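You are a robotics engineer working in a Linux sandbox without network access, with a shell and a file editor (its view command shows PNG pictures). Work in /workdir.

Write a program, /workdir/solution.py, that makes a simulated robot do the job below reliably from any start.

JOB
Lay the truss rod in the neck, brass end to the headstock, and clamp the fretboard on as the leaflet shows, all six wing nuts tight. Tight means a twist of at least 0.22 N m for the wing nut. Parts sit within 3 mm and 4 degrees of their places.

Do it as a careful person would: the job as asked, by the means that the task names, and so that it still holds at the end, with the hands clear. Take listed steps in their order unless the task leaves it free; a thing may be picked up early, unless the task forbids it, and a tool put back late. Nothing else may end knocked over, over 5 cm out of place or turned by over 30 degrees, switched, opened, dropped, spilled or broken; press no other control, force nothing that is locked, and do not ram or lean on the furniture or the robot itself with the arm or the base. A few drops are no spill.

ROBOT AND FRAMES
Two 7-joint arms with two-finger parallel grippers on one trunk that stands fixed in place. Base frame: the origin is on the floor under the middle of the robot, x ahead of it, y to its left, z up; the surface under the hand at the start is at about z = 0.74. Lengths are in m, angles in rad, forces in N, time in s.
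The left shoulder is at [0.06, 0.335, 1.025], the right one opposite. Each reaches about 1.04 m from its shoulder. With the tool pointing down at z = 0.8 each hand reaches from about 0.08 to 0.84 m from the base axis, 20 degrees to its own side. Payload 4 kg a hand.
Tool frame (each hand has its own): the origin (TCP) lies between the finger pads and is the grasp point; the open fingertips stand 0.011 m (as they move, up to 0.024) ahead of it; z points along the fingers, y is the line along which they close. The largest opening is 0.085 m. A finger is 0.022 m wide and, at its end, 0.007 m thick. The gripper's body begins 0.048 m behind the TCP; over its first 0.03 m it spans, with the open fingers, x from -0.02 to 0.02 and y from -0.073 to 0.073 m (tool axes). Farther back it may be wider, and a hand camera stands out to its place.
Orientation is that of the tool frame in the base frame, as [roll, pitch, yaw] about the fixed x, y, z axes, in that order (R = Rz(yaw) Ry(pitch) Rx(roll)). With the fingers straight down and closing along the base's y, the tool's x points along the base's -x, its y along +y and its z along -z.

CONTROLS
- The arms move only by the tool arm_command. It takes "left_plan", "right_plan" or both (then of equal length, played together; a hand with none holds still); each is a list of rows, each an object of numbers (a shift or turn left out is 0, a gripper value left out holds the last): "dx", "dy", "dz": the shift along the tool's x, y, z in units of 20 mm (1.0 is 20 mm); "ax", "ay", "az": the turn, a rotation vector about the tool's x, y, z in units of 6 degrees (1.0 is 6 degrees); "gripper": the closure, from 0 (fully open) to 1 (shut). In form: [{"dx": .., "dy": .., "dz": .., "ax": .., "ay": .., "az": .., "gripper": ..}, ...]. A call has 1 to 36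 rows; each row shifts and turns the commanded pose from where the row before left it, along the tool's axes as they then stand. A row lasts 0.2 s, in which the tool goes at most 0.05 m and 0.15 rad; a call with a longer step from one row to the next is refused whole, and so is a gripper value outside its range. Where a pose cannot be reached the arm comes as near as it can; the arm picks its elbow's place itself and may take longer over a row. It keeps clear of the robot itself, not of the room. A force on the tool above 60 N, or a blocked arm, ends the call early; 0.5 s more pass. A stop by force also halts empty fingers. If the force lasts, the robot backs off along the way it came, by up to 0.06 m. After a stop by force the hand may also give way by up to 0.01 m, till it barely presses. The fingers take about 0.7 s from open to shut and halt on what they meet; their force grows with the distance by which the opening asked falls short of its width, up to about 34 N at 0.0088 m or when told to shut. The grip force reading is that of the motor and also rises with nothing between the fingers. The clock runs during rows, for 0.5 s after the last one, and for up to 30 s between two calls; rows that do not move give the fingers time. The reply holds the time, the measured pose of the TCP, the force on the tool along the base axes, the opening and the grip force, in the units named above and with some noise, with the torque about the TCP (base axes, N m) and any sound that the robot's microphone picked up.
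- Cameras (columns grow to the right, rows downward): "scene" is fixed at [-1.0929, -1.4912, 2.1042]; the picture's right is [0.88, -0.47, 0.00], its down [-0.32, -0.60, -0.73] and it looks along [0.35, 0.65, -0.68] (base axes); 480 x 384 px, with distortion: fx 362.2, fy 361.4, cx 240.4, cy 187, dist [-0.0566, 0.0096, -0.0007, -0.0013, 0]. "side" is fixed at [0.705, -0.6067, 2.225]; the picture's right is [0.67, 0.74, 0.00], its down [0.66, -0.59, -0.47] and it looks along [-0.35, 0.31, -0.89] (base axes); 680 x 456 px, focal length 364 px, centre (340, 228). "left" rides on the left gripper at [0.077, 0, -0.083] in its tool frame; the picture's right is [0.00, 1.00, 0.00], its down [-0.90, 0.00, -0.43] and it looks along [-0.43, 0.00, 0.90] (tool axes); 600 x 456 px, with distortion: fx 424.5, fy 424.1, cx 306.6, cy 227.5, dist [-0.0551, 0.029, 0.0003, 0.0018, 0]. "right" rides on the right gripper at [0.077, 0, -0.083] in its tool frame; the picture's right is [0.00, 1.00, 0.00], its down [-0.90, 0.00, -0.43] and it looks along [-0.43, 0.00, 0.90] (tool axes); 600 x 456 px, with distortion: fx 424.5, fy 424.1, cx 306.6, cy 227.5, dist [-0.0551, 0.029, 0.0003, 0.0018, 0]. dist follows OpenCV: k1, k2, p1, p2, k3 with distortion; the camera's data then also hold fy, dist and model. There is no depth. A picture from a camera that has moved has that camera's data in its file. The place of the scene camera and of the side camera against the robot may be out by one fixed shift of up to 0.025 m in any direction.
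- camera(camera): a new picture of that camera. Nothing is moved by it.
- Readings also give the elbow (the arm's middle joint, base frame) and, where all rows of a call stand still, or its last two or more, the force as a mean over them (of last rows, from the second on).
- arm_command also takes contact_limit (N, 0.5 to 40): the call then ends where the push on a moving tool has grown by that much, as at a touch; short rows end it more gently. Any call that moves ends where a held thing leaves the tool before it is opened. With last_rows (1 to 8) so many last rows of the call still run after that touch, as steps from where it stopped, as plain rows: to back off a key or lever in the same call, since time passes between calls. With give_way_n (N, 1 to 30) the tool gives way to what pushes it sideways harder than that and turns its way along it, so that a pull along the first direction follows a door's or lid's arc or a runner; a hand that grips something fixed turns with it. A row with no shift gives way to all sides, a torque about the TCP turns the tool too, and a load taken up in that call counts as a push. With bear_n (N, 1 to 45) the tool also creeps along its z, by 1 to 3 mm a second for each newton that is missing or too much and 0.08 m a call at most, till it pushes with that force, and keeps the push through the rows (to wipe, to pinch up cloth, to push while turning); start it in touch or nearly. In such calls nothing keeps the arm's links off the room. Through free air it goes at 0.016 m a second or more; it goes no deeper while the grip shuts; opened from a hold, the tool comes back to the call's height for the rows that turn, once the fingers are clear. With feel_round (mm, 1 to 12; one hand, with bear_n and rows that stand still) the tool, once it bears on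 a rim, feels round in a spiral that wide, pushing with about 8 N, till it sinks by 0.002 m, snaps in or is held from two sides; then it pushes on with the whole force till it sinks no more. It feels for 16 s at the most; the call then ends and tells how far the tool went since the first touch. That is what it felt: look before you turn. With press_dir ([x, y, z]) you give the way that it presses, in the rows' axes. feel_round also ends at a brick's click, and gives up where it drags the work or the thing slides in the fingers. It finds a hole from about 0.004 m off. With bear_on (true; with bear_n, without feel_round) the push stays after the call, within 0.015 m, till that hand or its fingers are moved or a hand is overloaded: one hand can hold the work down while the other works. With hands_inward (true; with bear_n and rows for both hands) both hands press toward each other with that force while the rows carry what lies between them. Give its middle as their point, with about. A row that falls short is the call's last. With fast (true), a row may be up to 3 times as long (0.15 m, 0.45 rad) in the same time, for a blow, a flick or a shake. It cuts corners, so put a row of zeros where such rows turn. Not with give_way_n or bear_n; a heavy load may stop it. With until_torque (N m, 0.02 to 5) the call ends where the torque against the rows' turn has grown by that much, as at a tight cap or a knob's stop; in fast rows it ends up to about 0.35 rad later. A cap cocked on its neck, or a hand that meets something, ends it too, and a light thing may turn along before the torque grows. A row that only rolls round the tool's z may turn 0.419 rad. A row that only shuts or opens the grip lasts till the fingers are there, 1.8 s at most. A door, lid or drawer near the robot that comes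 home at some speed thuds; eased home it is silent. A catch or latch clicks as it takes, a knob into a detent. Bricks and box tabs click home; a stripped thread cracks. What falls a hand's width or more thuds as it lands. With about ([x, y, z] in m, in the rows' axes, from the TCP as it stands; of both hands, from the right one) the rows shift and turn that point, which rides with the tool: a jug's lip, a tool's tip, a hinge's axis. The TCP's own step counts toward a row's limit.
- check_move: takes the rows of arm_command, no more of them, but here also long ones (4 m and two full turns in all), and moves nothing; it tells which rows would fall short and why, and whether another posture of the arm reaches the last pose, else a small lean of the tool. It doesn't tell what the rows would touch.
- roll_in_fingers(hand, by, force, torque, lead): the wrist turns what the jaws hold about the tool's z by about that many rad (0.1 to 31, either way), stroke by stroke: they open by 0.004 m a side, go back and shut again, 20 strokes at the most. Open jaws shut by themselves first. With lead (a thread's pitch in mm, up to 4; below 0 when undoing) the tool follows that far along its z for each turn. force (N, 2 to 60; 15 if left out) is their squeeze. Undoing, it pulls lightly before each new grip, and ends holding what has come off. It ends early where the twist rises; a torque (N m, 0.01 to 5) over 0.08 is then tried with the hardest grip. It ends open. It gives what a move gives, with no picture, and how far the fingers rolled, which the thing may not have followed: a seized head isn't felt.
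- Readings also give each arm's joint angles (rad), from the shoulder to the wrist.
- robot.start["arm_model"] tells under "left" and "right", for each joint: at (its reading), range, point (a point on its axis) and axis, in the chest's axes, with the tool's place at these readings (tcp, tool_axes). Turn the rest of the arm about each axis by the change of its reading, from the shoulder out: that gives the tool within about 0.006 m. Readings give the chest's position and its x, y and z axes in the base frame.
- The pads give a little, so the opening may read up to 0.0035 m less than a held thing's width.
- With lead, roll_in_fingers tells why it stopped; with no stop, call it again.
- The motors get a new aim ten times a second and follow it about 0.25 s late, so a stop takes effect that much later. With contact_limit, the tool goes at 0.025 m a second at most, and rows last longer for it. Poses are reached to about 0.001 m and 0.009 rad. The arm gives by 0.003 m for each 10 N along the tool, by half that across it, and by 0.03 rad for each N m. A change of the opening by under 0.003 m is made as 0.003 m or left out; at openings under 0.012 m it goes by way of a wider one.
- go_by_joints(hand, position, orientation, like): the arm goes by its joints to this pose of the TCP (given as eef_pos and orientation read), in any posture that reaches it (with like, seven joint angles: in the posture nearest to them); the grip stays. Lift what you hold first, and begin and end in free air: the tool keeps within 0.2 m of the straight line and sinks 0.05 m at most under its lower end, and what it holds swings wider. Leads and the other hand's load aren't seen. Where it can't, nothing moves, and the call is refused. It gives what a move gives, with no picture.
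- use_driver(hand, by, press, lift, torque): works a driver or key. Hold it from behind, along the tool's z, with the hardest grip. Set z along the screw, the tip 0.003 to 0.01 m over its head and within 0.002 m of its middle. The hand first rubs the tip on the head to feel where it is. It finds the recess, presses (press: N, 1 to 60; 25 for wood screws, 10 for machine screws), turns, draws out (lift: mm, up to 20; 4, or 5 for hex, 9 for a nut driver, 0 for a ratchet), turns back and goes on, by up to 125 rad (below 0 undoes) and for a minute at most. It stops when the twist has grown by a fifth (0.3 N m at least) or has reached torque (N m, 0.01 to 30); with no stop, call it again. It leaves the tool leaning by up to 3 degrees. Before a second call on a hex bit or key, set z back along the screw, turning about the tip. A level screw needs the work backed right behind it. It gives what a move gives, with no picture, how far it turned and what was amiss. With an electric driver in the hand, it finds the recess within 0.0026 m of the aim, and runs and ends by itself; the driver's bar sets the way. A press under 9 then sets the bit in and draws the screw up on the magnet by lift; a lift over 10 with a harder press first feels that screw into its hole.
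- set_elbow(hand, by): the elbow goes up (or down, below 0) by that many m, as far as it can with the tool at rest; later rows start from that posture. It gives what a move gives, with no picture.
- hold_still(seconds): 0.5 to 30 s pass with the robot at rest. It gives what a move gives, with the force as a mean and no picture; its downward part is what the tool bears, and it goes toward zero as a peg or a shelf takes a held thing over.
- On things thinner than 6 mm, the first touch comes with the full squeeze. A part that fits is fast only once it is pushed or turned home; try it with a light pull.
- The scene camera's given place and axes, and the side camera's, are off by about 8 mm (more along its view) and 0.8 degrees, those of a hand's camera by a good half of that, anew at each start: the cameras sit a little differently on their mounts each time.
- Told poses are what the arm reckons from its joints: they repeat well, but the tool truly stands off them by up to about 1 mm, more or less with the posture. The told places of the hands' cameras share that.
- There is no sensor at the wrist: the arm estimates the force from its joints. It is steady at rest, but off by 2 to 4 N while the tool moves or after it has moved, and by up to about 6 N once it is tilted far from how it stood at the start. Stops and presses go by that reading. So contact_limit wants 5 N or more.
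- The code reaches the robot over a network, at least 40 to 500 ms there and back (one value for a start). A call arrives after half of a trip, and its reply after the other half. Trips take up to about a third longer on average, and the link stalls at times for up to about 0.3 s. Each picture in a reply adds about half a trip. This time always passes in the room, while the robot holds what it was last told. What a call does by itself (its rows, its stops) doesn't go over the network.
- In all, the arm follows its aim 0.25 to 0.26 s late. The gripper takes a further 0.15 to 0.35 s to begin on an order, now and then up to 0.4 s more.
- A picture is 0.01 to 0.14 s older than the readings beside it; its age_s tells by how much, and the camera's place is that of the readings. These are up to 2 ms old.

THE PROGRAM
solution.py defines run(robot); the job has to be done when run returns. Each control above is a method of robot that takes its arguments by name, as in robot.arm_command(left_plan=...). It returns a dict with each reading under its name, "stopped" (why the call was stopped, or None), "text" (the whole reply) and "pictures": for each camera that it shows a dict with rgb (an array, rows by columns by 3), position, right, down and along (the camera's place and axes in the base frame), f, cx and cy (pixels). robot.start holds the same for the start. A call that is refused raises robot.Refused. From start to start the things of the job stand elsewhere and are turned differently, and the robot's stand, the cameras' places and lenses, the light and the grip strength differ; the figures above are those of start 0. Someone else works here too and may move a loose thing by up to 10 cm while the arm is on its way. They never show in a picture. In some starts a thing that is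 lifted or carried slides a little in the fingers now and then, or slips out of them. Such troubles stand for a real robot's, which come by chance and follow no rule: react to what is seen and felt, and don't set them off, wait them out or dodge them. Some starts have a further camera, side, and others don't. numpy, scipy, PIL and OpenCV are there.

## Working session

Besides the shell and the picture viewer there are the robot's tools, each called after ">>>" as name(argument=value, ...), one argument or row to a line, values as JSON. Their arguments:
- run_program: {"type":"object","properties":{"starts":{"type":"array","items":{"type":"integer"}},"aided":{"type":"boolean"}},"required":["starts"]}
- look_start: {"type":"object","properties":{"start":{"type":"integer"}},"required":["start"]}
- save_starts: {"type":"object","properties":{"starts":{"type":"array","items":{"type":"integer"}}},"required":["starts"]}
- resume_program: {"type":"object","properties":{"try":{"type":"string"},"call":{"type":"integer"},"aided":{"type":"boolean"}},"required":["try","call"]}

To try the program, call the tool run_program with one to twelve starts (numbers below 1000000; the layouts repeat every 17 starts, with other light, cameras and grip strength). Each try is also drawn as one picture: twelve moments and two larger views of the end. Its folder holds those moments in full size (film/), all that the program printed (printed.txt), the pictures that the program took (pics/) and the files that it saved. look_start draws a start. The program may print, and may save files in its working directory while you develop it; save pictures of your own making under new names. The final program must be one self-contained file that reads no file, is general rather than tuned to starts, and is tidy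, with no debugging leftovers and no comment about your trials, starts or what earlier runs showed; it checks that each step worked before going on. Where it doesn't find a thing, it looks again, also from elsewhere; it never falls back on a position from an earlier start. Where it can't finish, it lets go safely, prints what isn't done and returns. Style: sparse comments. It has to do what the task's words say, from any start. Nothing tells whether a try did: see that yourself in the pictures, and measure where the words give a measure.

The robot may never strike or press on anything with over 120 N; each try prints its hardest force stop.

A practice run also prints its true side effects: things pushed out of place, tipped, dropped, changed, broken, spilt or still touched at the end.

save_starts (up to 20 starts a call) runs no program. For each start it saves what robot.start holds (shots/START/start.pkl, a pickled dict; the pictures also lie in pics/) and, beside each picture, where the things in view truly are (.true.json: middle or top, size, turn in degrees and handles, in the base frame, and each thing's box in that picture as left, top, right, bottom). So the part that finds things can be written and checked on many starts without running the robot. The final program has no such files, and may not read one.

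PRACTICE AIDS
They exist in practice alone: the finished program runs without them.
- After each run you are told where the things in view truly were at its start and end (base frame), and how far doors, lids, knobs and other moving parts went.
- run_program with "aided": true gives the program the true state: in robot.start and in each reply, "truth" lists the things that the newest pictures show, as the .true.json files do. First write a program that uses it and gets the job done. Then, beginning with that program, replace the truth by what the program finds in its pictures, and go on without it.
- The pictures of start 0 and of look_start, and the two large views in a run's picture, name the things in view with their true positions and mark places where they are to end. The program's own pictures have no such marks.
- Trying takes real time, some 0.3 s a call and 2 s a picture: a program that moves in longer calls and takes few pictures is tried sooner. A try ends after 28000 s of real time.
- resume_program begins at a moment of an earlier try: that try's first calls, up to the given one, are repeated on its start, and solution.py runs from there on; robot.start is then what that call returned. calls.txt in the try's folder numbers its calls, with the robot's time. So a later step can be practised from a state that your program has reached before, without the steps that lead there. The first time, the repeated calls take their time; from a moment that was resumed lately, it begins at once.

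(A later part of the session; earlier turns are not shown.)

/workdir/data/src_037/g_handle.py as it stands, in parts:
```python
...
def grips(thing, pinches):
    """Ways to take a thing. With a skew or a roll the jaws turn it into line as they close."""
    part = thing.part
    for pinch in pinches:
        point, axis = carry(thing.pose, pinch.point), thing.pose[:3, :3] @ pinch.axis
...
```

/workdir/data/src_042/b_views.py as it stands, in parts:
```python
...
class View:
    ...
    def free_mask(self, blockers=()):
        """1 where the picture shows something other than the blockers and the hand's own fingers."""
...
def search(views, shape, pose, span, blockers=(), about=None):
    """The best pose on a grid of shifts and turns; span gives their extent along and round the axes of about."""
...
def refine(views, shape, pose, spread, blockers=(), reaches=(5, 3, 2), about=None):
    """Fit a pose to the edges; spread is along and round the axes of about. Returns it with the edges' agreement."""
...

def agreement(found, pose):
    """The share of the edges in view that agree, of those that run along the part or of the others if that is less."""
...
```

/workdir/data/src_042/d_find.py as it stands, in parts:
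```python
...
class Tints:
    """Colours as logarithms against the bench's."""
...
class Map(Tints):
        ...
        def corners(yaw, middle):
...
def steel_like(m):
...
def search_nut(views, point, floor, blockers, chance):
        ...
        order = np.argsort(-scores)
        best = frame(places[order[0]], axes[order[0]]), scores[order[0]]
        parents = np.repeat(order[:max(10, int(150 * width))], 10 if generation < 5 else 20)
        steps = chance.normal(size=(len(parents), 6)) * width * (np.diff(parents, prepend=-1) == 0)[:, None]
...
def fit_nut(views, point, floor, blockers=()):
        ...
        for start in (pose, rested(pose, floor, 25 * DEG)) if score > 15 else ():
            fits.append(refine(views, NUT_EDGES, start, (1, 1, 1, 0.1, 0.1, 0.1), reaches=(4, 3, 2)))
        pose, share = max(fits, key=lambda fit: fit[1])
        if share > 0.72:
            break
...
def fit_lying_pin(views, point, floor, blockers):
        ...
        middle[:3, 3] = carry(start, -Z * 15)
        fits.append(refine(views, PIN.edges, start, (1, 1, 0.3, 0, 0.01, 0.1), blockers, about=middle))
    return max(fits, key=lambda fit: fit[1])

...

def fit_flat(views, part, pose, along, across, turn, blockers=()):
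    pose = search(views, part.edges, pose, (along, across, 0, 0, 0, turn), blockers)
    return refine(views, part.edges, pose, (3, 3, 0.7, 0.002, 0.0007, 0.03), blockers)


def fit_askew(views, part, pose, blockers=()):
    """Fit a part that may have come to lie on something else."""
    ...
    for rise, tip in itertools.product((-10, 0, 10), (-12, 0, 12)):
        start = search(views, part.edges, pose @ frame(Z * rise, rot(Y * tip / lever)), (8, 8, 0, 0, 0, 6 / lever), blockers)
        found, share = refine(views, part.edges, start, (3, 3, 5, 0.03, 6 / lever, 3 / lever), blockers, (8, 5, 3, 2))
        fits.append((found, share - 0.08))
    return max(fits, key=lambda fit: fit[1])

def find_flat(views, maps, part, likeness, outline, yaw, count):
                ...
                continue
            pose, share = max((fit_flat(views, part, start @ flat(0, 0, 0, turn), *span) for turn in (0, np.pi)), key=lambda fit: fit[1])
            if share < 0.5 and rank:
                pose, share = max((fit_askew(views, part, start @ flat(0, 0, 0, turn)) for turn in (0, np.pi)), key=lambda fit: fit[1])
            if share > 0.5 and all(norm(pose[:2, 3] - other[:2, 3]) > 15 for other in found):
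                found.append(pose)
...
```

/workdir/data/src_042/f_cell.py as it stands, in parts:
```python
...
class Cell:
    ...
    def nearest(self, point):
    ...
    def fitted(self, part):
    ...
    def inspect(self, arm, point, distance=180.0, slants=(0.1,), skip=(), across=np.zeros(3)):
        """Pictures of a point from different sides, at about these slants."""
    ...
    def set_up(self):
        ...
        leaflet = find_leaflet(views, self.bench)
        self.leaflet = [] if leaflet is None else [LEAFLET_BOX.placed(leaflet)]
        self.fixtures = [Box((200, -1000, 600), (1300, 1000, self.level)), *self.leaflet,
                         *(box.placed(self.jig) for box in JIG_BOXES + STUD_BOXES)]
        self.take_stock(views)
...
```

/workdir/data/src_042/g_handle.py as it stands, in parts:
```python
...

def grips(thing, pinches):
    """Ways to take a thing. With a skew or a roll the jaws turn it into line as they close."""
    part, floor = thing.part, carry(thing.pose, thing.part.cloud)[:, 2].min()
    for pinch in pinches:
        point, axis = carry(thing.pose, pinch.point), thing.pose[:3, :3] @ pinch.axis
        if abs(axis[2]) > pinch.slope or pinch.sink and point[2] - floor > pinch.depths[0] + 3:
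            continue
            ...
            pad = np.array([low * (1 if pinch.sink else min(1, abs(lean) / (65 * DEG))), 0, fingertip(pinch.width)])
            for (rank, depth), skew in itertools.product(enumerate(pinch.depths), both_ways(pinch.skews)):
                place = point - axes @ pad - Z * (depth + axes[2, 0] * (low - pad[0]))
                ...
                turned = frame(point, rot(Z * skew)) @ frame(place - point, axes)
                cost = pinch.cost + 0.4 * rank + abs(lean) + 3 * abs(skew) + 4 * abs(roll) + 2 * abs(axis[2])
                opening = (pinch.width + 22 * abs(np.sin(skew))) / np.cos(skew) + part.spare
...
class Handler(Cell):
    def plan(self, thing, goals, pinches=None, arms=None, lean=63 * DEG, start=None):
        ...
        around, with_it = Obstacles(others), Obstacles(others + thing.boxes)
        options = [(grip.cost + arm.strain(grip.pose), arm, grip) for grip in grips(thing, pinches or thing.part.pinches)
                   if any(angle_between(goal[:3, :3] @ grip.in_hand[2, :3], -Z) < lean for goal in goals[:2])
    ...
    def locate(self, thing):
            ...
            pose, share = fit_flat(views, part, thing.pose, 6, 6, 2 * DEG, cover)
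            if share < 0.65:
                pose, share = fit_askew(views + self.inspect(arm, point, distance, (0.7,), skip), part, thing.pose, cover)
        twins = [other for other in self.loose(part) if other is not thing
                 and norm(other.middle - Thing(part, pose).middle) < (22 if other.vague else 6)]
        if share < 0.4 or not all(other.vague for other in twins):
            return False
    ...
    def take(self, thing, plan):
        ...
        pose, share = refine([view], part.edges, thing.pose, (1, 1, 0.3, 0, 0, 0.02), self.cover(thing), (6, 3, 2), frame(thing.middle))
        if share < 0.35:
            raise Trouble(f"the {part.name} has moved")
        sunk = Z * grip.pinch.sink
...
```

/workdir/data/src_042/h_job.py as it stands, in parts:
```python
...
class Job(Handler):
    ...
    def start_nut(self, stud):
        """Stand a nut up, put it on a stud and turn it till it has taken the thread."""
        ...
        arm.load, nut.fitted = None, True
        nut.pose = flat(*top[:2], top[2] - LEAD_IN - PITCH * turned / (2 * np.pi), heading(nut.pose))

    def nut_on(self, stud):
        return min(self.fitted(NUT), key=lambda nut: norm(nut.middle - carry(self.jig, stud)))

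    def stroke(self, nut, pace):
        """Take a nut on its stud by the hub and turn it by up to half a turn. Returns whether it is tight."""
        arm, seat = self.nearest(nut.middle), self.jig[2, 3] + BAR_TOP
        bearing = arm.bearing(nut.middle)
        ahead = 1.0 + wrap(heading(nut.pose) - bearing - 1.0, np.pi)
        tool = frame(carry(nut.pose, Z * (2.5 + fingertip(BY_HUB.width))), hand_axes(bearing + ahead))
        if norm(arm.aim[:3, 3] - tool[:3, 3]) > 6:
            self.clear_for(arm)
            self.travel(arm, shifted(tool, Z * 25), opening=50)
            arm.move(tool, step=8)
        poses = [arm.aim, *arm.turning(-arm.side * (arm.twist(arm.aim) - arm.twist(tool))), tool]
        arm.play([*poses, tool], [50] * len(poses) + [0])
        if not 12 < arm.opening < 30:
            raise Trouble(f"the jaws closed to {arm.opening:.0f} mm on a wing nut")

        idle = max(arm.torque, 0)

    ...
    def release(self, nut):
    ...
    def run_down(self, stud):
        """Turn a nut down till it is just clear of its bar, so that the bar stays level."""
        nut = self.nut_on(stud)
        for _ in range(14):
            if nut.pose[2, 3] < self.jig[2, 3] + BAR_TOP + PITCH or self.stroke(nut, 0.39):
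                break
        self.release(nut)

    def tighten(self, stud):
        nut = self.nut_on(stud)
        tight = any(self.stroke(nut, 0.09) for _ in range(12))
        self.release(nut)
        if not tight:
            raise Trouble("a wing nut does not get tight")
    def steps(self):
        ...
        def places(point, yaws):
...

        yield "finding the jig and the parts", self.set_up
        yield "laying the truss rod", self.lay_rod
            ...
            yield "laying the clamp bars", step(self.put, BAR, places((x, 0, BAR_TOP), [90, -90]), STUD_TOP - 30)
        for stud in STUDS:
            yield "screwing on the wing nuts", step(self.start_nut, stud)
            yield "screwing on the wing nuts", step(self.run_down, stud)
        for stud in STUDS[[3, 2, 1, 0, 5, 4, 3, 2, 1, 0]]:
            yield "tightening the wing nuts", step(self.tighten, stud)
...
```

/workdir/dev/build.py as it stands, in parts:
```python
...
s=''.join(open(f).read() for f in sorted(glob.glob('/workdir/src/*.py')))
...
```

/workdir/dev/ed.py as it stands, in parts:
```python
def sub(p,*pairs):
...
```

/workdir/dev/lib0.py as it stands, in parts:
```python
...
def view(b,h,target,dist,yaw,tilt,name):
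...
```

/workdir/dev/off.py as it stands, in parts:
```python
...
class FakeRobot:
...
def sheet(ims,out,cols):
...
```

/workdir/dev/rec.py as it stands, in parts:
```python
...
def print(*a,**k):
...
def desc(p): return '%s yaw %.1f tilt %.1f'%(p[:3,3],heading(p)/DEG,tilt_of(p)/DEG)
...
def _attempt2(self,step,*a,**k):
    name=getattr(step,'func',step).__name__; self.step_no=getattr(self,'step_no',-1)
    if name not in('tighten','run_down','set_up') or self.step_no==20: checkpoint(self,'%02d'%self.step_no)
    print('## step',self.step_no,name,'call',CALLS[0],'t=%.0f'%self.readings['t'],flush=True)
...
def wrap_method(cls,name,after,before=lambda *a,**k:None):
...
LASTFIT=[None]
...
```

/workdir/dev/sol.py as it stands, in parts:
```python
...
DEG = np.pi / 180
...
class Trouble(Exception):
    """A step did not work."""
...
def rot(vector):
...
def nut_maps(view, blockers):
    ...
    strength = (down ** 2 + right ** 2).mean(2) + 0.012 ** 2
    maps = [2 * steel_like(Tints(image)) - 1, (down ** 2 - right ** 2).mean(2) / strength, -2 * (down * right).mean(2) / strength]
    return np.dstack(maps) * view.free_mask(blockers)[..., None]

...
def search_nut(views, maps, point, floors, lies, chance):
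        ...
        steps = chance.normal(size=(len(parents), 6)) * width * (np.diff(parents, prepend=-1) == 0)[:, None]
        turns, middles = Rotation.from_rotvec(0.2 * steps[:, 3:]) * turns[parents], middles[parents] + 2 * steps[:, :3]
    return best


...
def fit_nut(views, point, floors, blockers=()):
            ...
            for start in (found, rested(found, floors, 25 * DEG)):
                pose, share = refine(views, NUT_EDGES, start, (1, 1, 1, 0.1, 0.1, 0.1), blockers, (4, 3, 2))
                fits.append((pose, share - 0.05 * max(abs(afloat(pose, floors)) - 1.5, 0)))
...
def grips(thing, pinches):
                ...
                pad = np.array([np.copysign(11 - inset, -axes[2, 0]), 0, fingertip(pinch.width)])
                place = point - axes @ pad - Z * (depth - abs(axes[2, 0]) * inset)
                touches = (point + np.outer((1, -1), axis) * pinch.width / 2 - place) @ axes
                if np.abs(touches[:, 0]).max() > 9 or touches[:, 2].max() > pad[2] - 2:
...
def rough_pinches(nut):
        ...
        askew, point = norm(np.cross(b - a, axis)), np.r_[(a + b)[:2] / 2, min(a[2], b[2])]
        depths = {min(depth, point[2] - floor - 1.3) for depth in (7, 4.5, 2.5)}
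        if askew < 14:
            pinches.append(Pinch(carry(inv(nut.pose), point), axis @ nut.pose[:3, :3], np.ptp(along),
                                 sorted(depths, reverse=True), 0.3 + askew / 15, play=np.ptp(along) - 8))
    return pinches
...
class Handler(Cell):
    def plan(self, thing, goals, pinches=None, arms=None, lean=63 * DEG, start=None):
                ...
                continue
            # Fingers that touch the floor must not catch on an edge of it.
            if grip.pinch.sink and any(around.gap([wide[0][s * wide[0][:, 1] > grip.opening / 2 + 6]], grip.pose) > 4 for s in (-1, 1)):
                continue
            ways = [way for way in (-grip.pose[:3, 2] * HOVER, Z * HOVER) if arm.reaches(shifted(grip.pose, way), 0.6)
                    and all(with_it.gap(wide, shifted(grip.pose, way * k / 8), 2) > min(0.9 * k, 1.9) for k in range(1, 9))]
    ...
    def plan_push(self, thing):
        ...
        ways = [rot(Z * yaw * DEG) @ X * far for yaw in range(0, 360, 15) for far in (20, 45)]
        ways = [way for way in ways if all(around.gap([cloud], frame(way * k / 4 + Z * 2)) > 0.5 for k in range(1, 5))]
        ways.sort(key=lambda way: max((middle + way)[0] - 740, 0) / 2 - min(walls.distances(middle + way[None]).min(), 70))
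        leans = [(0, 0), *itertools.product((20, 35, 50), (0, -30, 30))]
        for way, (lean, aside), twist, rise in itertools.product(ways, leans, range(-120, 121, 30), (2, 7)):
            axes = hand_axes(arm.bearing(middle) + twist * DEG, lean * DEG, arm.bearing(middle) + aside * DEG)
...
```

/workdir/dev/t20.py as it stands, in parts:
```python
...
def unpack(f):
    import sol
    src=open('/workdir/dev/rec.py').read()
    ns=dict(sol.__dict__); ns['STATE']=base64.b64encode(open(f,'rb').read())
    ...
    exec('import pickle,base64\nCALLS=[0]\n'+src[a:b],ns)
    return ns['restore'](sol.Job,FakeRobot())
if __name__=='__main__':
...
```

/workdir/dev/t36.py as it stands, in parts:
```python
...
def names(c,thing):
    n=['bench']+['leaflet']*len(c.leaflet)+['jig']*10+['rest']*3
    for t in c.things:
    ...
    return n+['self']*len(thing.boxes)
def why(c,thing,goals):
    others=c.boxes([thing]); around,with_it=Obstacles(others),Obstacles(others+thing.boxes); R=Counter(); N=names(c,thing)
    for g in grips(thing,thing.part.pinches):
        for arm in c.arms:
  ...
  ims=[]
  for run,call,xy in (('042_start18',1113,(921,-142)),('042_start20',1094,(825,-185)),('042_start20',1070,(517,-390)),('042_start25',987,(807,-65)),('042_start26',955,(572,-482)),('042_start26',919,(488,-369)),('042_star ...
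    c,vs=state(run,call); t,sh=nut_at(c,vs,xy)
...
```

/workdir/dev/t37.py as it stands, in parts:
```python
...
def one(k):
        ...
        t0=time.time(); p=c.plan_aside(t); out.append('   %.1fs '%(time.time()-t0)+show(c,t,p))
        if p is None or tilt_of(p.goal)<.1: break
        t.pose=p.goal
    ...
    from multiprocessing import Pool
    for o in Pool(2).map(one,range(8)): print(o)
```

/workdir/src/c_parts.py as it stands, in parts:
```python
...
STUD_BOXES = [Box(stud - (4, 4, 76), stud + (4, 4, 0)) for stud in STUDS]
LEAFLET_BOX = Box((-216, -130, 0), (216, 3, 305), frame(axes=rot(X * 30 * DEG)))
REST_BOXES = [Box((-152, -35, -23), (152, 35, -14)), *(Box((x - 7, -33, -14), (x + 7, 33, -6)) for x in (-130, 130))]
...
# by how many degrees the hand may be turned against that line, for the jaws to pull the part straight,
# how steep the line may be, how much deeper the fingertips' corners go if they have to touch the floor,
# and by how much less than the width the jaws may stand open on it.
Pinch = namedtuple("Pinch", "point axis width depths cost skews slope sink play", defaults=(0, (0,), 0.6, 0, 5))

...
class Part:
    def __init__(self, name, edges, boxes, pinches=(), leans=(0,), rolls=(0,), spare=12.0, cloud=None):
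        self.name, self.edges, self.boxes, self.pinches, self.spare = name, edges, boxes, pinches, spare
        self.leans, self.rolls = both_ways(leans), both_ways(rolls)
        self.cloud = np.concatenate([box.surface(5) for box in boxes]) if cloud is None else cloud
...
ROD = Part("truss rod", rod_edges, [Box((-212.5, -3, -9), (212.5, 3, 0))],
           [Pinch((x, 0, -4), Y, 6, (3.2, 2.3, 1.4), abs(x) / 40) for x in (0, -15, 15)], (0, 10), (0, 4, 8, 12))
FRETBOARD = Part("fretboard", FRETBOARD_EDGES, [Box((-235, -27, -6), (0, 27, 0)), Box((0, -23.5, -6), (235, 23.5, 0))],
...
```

View /workdir/start0/pics/000_side.png

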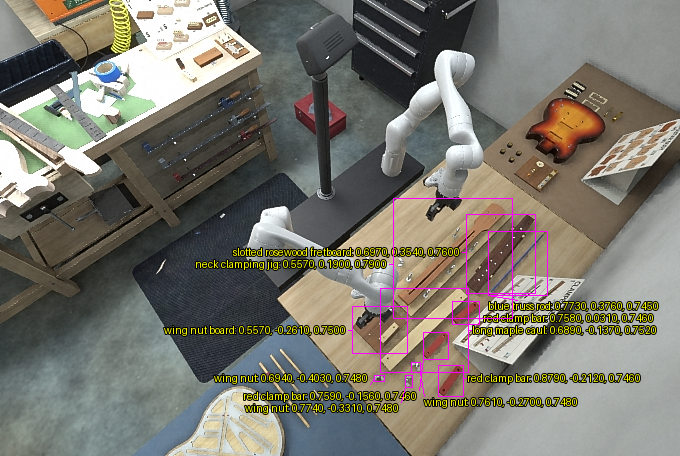

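```bash
cd /workdir && python3 - <<'E'
import sys; sys.path.insert(0,'dev')
from ed import *
sub('src/c_parts.py','''LEAFLET_BOX = Box((-216, -130, 0), (216, 3, 305), frame(axes=rot(X * 30 * DEG)))''',
'''LEAFLET_BOXES = [Box((-216, -130, 0), (216, 3, 305), frame(axes=rot(X * 30 * DEG))), Box((-216, -195, 0), (216, -100, 100))]''',
'''# how steep the line may be, how much deeper the fingertips' corners go if they have to touch the floor,
# and by how much less than the width the jaws may stand open on it.
Pinch = namedtuple("Pinch", "point axis width depths cost skews slope sink play", defaults=(0, (0,), 0.6, 0, 5))''',
'''# how steep the line may be, how much deeper the fingertips' corners go if they have to touch the bench,
# by how much less than the width the jaws may stand open on it, and how far the fingers may be set off sideways.
Pinch = namedtuple("Pinch", "point axis width depths cost skews slope sink play shifts", defaults=(0, (0,), 0.6, 0, 5, (0,)))''',
'''spare=12.0, cloud=None):
        self.name, self.edges, self.boxes, self.pinches, self.spare = name, edges, boxes, pinches, spare
''','''spare=12.0, cloud=None, proof=0.45):
        self.name, self.edges, self.boxes, self.pinches, self.spare = name, edges, boxes, pinches, spare
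        self.proof = proof  # the share of its edges that must agree with a picture
''',
'''           [Pinch((x, 0, -4), Y, 6, (3.2, 2.3, 1.4), abs(x) / 40) for x in (0, -15, 15)], (0, 10), (0, 4, 8, 12))''',
'''           [*(Pinch((x, 0, -4), Y, 6, (3.2, 2.3), abs(x) / 40) for x in (0, -15, 15)),
            *(Pinch((x, 0, -2), Y, 6, (2.3,), 2 + abs(x) / 40) for x in (-80, -40, 0, 40, 80))], (0, 10), (0, 4, 8, 12), proof=0.7)''')
sub('src/f_cell.py','''[LEAFLET_BOX.placed(leaflet)]
        self.fixtures = [Box((200, -1000, 600), (1300, 1000, self.level)), *self.leaflet,
''','''[box.placed(leaflet) for box in LEAFLET_BOXES]
        wall = Box((self.bench.corners()[-1, 0], -1000, 600), (1300, 1000, 2000))
        self.fixtures = [Box((200, -1000, 600), (1300, 1000, self.level)), wall, *self.leaflet,
''')
sub('src/d_find.py','''    maps = [2 * steel_like(Tints(image)) - 1, (down ** 2 - right ** 2).mean(2) / strength, -2 * (down * right).mean(2) / strength]
    return np.dstack(maps) * view.free_mask(blockers)[..., None]''',
'''    steel = (2 * steel_like(Tints(image)) - 1) * view.free_mask(blockers)
    return np.dstack([steel, (down ** 2 - right ** 2).mean(2) / strength, -2 * (down * right).mean(2) / strength])''',
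'''(1, 1, 1, 0.1, 0.1, 0.1), blockers, (4, 3, 2))''','''(1, 1, 1, 0.1, 0.1, 0.1), reaches=(4, 3, 2))''',
'''    pose = search(views, part.edges, pose, (along, across, 0, 0, 0, turn), blockers)
    return refine(views, part.edges, pose, (3, 3, 0.7, 0.002, 0.0007, 0.03), blockers)''',
'''    pose = search(views, part.edges, pose, (along, across, 0, 0, 0, turn), blockers)
    if part.long:
        pose = search(views, part.edges, pose, (25, 0, 0, 0, 0, 0), blockers)
    return refine(views, part.edges, pose, (3, 3, 0.7, 0.002, 0.0007, 0.03), blockers)''',
'''(8, 8, 0, 0, 0, 6 / lever), blockers)
''','''(8, 8, 0, 0, 0, 6 / lever), blockers)
        if part.long:
            start = search(views, part.edges, start, (25, 0, 0, 0, 0, 0), blockers)
''',
'''            pose, share = max((fit_flat(views, part, start @ flat(0, 0, 0, turn), *span) for turn in (0, np.pi)), key=lambda fit: fit[1])
            if share < 0.5 and rank:
                pose, share = max((fit_askew(views, part, start @ flat(0, 0, 0, turn)) for turn in (0, np.pi)), key=lambda fit: fit[1])
            if share > 0.5 and all(''','''            pose, share = best(fit_flat(views, part, way, *span) for way in either_way(start))
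            if share < part.proof and rank:
                pose, share = best(fit_askew(views, part, way) for way in either_way(start))
            if share > max(part.proof, 0.5) and all(''',
'''        pose, share = max(fits, key=lambda fit: fit[1])
        if share > 0.72:''','''        pose, share = best(fits)
        if share > 0.72:''',
'''about=middle))
    return max(fits, key=lambda fit: fit[1])''','''about=middle))
    return best(fits)''',
'''        fits.append((found, share - 0.08))
    return max(fits, key=lambda fit: fit[1])''','''        fits.append((found, share - 0.08))
    return best(fits)''',
'''        best = frame(places[order[0]], axes[order[0]])
''','''        pose = frame(places[order[0]], axes[order[0]])
''','''2 * steps[:, :3]
    return best
''','''2 * steps[:, :3]
    return pose
''',
'''def fit_flat(views''','''def either_way(pose):
    return pose, pose @ flat(0, 0, 0, np.pi)


def fit_flat(views''')
sub('src/b_views.py','''def agreement(found, pose):''','''def best(fits):
    return max(fits, key=lambda fit: fit[1])


def agreement(found, pose):''')
sub('src/g_handle.py','''def grips(thing, pinches):''','''def grips(thing, pinches, level):''',
'''    part, floor = thing.part, carry(thing.pose, thing.part.cloud)[:, 2].min()
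    for pinch''','''    part = thing.part
    for pinch''',
'''point[2] - floor > pinch.depths[0] + 3:''','''point[2] - level > pinch.depths[0] + 3:''',
'''            for (rank, depth), skew in itertools.product(enumerate(pinch.depths), both_ways(pinch.skews)):''',
'''            for (rank, depth), skew, shift in itertools.product(enumerate(pinch.depths), both_ways(pinch.skews), pinch.shifts):''',
'''                place = point - axes @ pad - Z * (depth - abs(axes[2, 0]) * inset)
''','''                place = point - axes @ pad - Z * (depth - abs(axes[2, 0]) * inset) + np.cross(Z, y) * shift
''',
'''4 * abs(roll) + 2 * abs(axis[2])''','''4 * abs(roll) + 2 * abs(axis[2]) + abs(shift) / 8''',
'''grips(thing, pinches or thing.part.pinches)''','''grips(thing, pinches or thing.part.pinches, self.level)''',
'''            # Fingers that touch the floor must not catch on an edge of it.
            if grip.pinch.sink and any(around.gap([wide[0][s * wide[0][:, 1] > grip.opening / 2 + 6]], grip.pose) > 4 for s in (-1, 1)):
                continue
''','',
'''        depths = {min(depth, point[2] - floor - 1.3) for depth in (7, 4.5, 2.5)}
        if askew < 14:''','''        depths = {min(depth, point[2] - floor - 1.3) for depth in (7, 4.5, 3)}
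        if askew < 14 and max(depths) > 3.2:''',
'''play=np.ptp(along) - 8))''','''play=np.ptp(along) - 8,
                                 shifts=(0, -7, 7) if askew < 5 else (0,)))''',
'''frame(way * k / 4 + Z * 2)) > 0.5 for k''','''frame(way * k / 4 + Z * 2)) > -k / 2 for k''',
'''range(-120, 121, 30), (2, 7)):''','''range(-120, 121, 30), (2, 7, 11)):''',
'''            if share < 0.65:
                pose, share = fit_askew(self.inspect(arm, point, distance, (0.7,), skip, seen=views), part, thing.pose, cover)''',
'''            if share < max(part.proof + 0.1, 0.65):
                views = self.inspect(arm, point, distance, (0.7,), skip, seen=views)
                pose, share = best(fit_askew(views, part, way, cover) for way in either_way(thing.pose))''',
'''        if share < 0.4 or not all(''','''        if share < part.proof - 0.05 or not all(''',
'''        if share < 0.35:
            raise Trouble(f"the {part.name} is not seen in the hand")''','''        if share < part.proof - 0.1:
            raise Trouble(f"the {part.name} is not seen in the hand")''')
sub('src/h_job.py','''        yield "finding the jig''','''        yield "finding the jig''',
'''        for stud in STUDS:
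            yield "screwing on the wing nuts", step(self.start_nut, stud)
            yield "screwing on the wing nuts", step(self.run_down, stud)
''','''        for stud in STUDS:
            yield "screwing on the wing nuts", step(self.run_down, stud)
''',
'''heading(nut.pose))

    def nut_on(self, stud):
        return min(self.fitted(NUT), key=lambda nut: norm(nut.middle - carry(self.jig, stud)))
''','''heading(nut.pose))
        return nut

    def nut_on(self, stud):
        return next((nut for nut in self.fitted(NUT) if norm(nut.middle - carry(self.jig, stud)) < 25), None)

    def review(self, nut):
        """Look whether a nut is still on its stud, and how it stands there."""
        views = self.inspect(self.nearest(nut.middle), nut.middle, 180, (0, 0.6), [nut])
        starts = [flat(*nut.pose[:2, 3], self.jig[2, 3] + BAR_TOP + z, yaw * DEG) for z in (1, 4, 7) for yaw in range(0, 180, 12)]
        pose, share = best(refine(views, NUT_EDGES, start, (1, 1, 2, 0, 0, 0.1)) for start in starts)
        if share > 0.5:
            nut.pose = pose
        elif views:
            self.things.remove(nut)
''',
'''            raise Trouble(f"the jaws closed to {arm.opening:.0f} mm on a wing nut")

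        idle''','''            self.release(nut)
            self.review(nut)
            raise Trouble("the jaws do not get hold of a wing nut on its stud")
        idle''',
'''        """Turn a nut down till it is just clear of its bar, so that the bar stays level."""
        nut = self.nut_on(stud)
''','''        """Screw a nut down till it is just clear of its bar, so that the bar stays level."""
        nut = self.nut_on(stud) or self.start_nut(stud)
''',
'''    def tighten(self, stud):
        nut = self.nut_on(stud)
''','''    def tighten(self, stud):
        if not self.nut_on(stud):
            self.run_down(stud)
        nut = self.nut_on(stud)
''')
# dev: steps are now 8..13 nuts, 14 tighten; older checkpoints keep working
sub('dev/rec.py',"if name not in('tighten','run_down','set_up') or self.step_no==20:","if name not in('tighten','set_up') or self.step_no==14:")
open('dev/rec.py','a').write("""wrap_method(Job,'review',lambda s,b,r,n:print('> review nut: kept %s %s share %.2f'%(n in s.things,desc(n.pose),LASTFIT[0][1])))\n""")
sub('dev/t20.py',"    return ns['restore'](sol.Job,FakeRobot())","""    c=ns['restore'](sol.Job,FakeRobot())
    if len(c.leaflet)==1:
        base=c.leaflet[0].pose@inv(LEAFLET_BOXES[0].pose); c.leaflet=[b.placed(base) for b in LEAFLET_BOXES]
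        c.fixtures[1:2]=[Box((c.bench.corners()[-1,0],-1000,600),(1300,1000,2000)),*c.leaflet]
    return c""")
sub('dev/t36.py',"n=['bench']+","n=['bench','wall']+","grips(thing,thing.part.pinches)","grips(thing,pinches or thing.part.pinches,c.level)","def why(c,thing,goals):","def why(c,thing,pinches):")
sub('dev/t37.py',"('042_start18',401,(754,-60)))","('042_start18',401,(754,-60)),('043_start34',431,(560,-158)),('043_start26',377,(397,0)),('043_start26',290,(489,-380)),('043_start26',326,(573,-481)))","range(8))","range(len(CASES)))",
"        if p is None or","        if p is None: out.append('   push %s'%str((lambda q:q and ((q[1]-q[0])[:3,3].round(),round(lean_of(q[0])/DEG)))(c.plan_push(t))))\n        if p is None or")
E
python3 dev/build.py; OMP_NUM_THREADS=1 python3 dev/t41.py 1;  OMP_NUM_THREADS=1 python3 dev/t37.py
```

```text
4218 683: 0.85 tilt 120 low  0.5 d  4.0 1s
4218 743: 0.88 tilt 120 low  0.4 d  3.3 1s
4219 646: 0.62 tilt  19 low -0.5 d  7.7 3s
4219 857: 0.57 tilt  29 low -0.5 d  8.7 3s
4220 478: 0.62 tilt  90 low  8.4 d  2.8 3s
4220 1010: 0.30 tilt  39 low -0.1 d 16.7 3s
4224 652: 0.72 tilt  29 low  0.5 d  7.5 3s
4224 783: 0.57 tilt  74 low  0.4 d  8.6 3s
4226 292: 0.82 tilt 144 low  0.5 d  5.2 1s
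4226 828: 0.81 tilt 141 low  0.5 d  3.3 1s
4228 828: 0.69 tilt  90 low  0.2 d  5.0 3s
4228 895: 0.71 tilt  90 low  0.2 d  7.0 3s
4228 938: 0.73 tilt  90 low  0.2 d  1.6 1s
4326 290: 0.83 tilt 145 low  0.6 d  4.7 1s
4330 390: 0.04 tilt 124 low  0.3 d  2.6 2s
4332 694: 0.41 tilt  71 low  0.0 d  6.1 3s
4326 397: 0.93 tilt 180 low  0.4 d  0.7 1s
4326 377: 0.92 tilt 180 low  0.1 d  0.3 1s
4326 357: 0.87 tilt 180 low  8.9 d  8.8 1s
4334 431: 0.93 tilt   0 low -0.1 d  2.4 1s
042_start18 [ 921. -142.  748.] tilt 90
   9.5s right w38 rough d[7.  4.5 3. ] lean 36 -> tilt 90 lean 36 at [397.  85.] cost 2.8
   0.7s right w39 d[7.2 5.  3. ] lean 54 -> tilt 0 lean 36 at [397.   0.] cost 2.3
042_start20 [ 826. -186.  747.] tilt 120
   9.5s NONE
   push (array([-52., -14.,   0.]), 20)
042_start20 [ 516. -389.  757.] tilt 90
   12.0s right w21 rough d[7.  4.5 3. ] lean 20 -> tilt 90 lean 2 at [397.  85.] cost 2.1
   0.7s right w39 d[7.2 5.  3. ] lean 54 -> tilt 0 lean 36 at [397.   0.] cost 2.3
042_start25 [808. -65. 748.] tilt 120
   9.4s right w39 rough d[4.8 4.5 3. ] lean 30 -> tilt 90 lean 60 at [391.  84.] cost 3.2
   0.4s right w39 d[7.2 5.  3. ] lean 54 -> tilt 0 lean 36 at [396.   0.] cost 2.3
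042_start26 [ 573. -481.  757.] tilt 90
   13.2s right w34 rough d[3.4 3. ] lean 0 -> tilt 90 lean 0 at [398.   0.] cost 1.7
   0.5s right w38 d[7.1 6.6] lean 54 -> tilt 0 lean 36 at [398.   0.] cost 2.9
042_start26 [ 488. -369.  748.] tilt 120
   9.6s NONE
   push None
042_start28 [ 886. -150.  748.] tilt 90
   9.9s NONE
   push (array([-52., -14.,   0.]), 50)
042_start18 [754. -60. 748.] tilt 119
   7.9s left w39 rough d[3.8 3. ] lean 20 -> tilt 90 lean 49 at [397.  85.] cost 2.7
   0.6s right w39 d[7.2 5.  3. ] lean 54 -> tilt 0 lean 36 at [397.   0.] cost 2.3
043_start34 [ 561. -158.  748.] tilt 0
   11.3s NONE
   push None
043_start26 [398.   0. 752.] tilt 180
   15.7s right w17 d[5.5 4.5] lean 0 -> tilt 180 lean 0 at [398.   0.] cost 0.5
   15.4s right w17 d[5.5 4.5] lean 0 -> tilt 180 lean 0 at [398.   0.] cost 0.5
   16.5s right w17 d[5.5 4.5] lean 0 -> tilt 180 lean 0 at [398.   0.] cost 0.5
   16.4s right w17 d[5.5 4.5] lean 0 -> tilt 180 lean 0 at [398.   0.] cost 0.5
043_start26 [ 488. -376.  751.] tilt 145
   9.2s right w39 rough d[6.7 4.5 3. ] lean 0 -> tilt 90 lean 55 at [393.  84.] cost 4.0
   0.4s left w39 d[7.2 5.  3. ] lean 30 -> tilt 0 lean 60 at [398. -75.] cost 2.3
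043_start26 [ 573. -481.  757.] tilt 90
   12.5s right w34 rough d[3.3 3. ] lean 0 -> tilt 90 lean 0 at [398.   0.] cost 1.7
   0.5s right w38 d[7.1 6.6] lean 54 -> tilt 0 lean 36 at [398.   0.] cost 2.9
```

```bash
cd /workdir && cat > dev/t43.py <<'E'
from t37 import *
def top(c,t,half=70,s=4):
    m=t.middle; xs,ys=np.meshgrid(np.arange(half,-half,-1/s)+m[0],np.arange(half,-half,-1/s)+m[1],indexing='ij')
    H=np.zeros(xs.shape)
    for z in (1,5,10,15,20,30,50):
        P=np.c_[xs.ravel(),ys.ravel(),0*xs.ravel()+c.level+z]
        H[(Obstacles(c.boxes([t])).distances(P).min(0)<0).reshape(H.shape)]=z
    im=cv2.cvtColor(np.uint8(60*(H>0)+H*3.5),cv2.COLOR_GRAY2BGR)
    for p in carry(t.pose,NUT_POINTS): cv2.circle(im,(int((m[1]+half-p[1])*s),int((m[0]+half-p[0])*s)),2,(0,int(min(255,12*(p[2]-c.level))),255),-1)
    return im
ims=[]
for k in (5,8,6):
    run,call,xy=CASES[k]; c,vs=state(run,call); t,sh=nut_at(c,vs,xy); ims.append(top(c,t,60,3))
    print([ (o.middle.round(),o.vague) for o in c.neighbours(t,40)])
sheet(ims,'a.png',3)
E
python3 dev/t43.py
```

```text
[(array([ 501., -365.,  751.]), True)]
[]
[]
```

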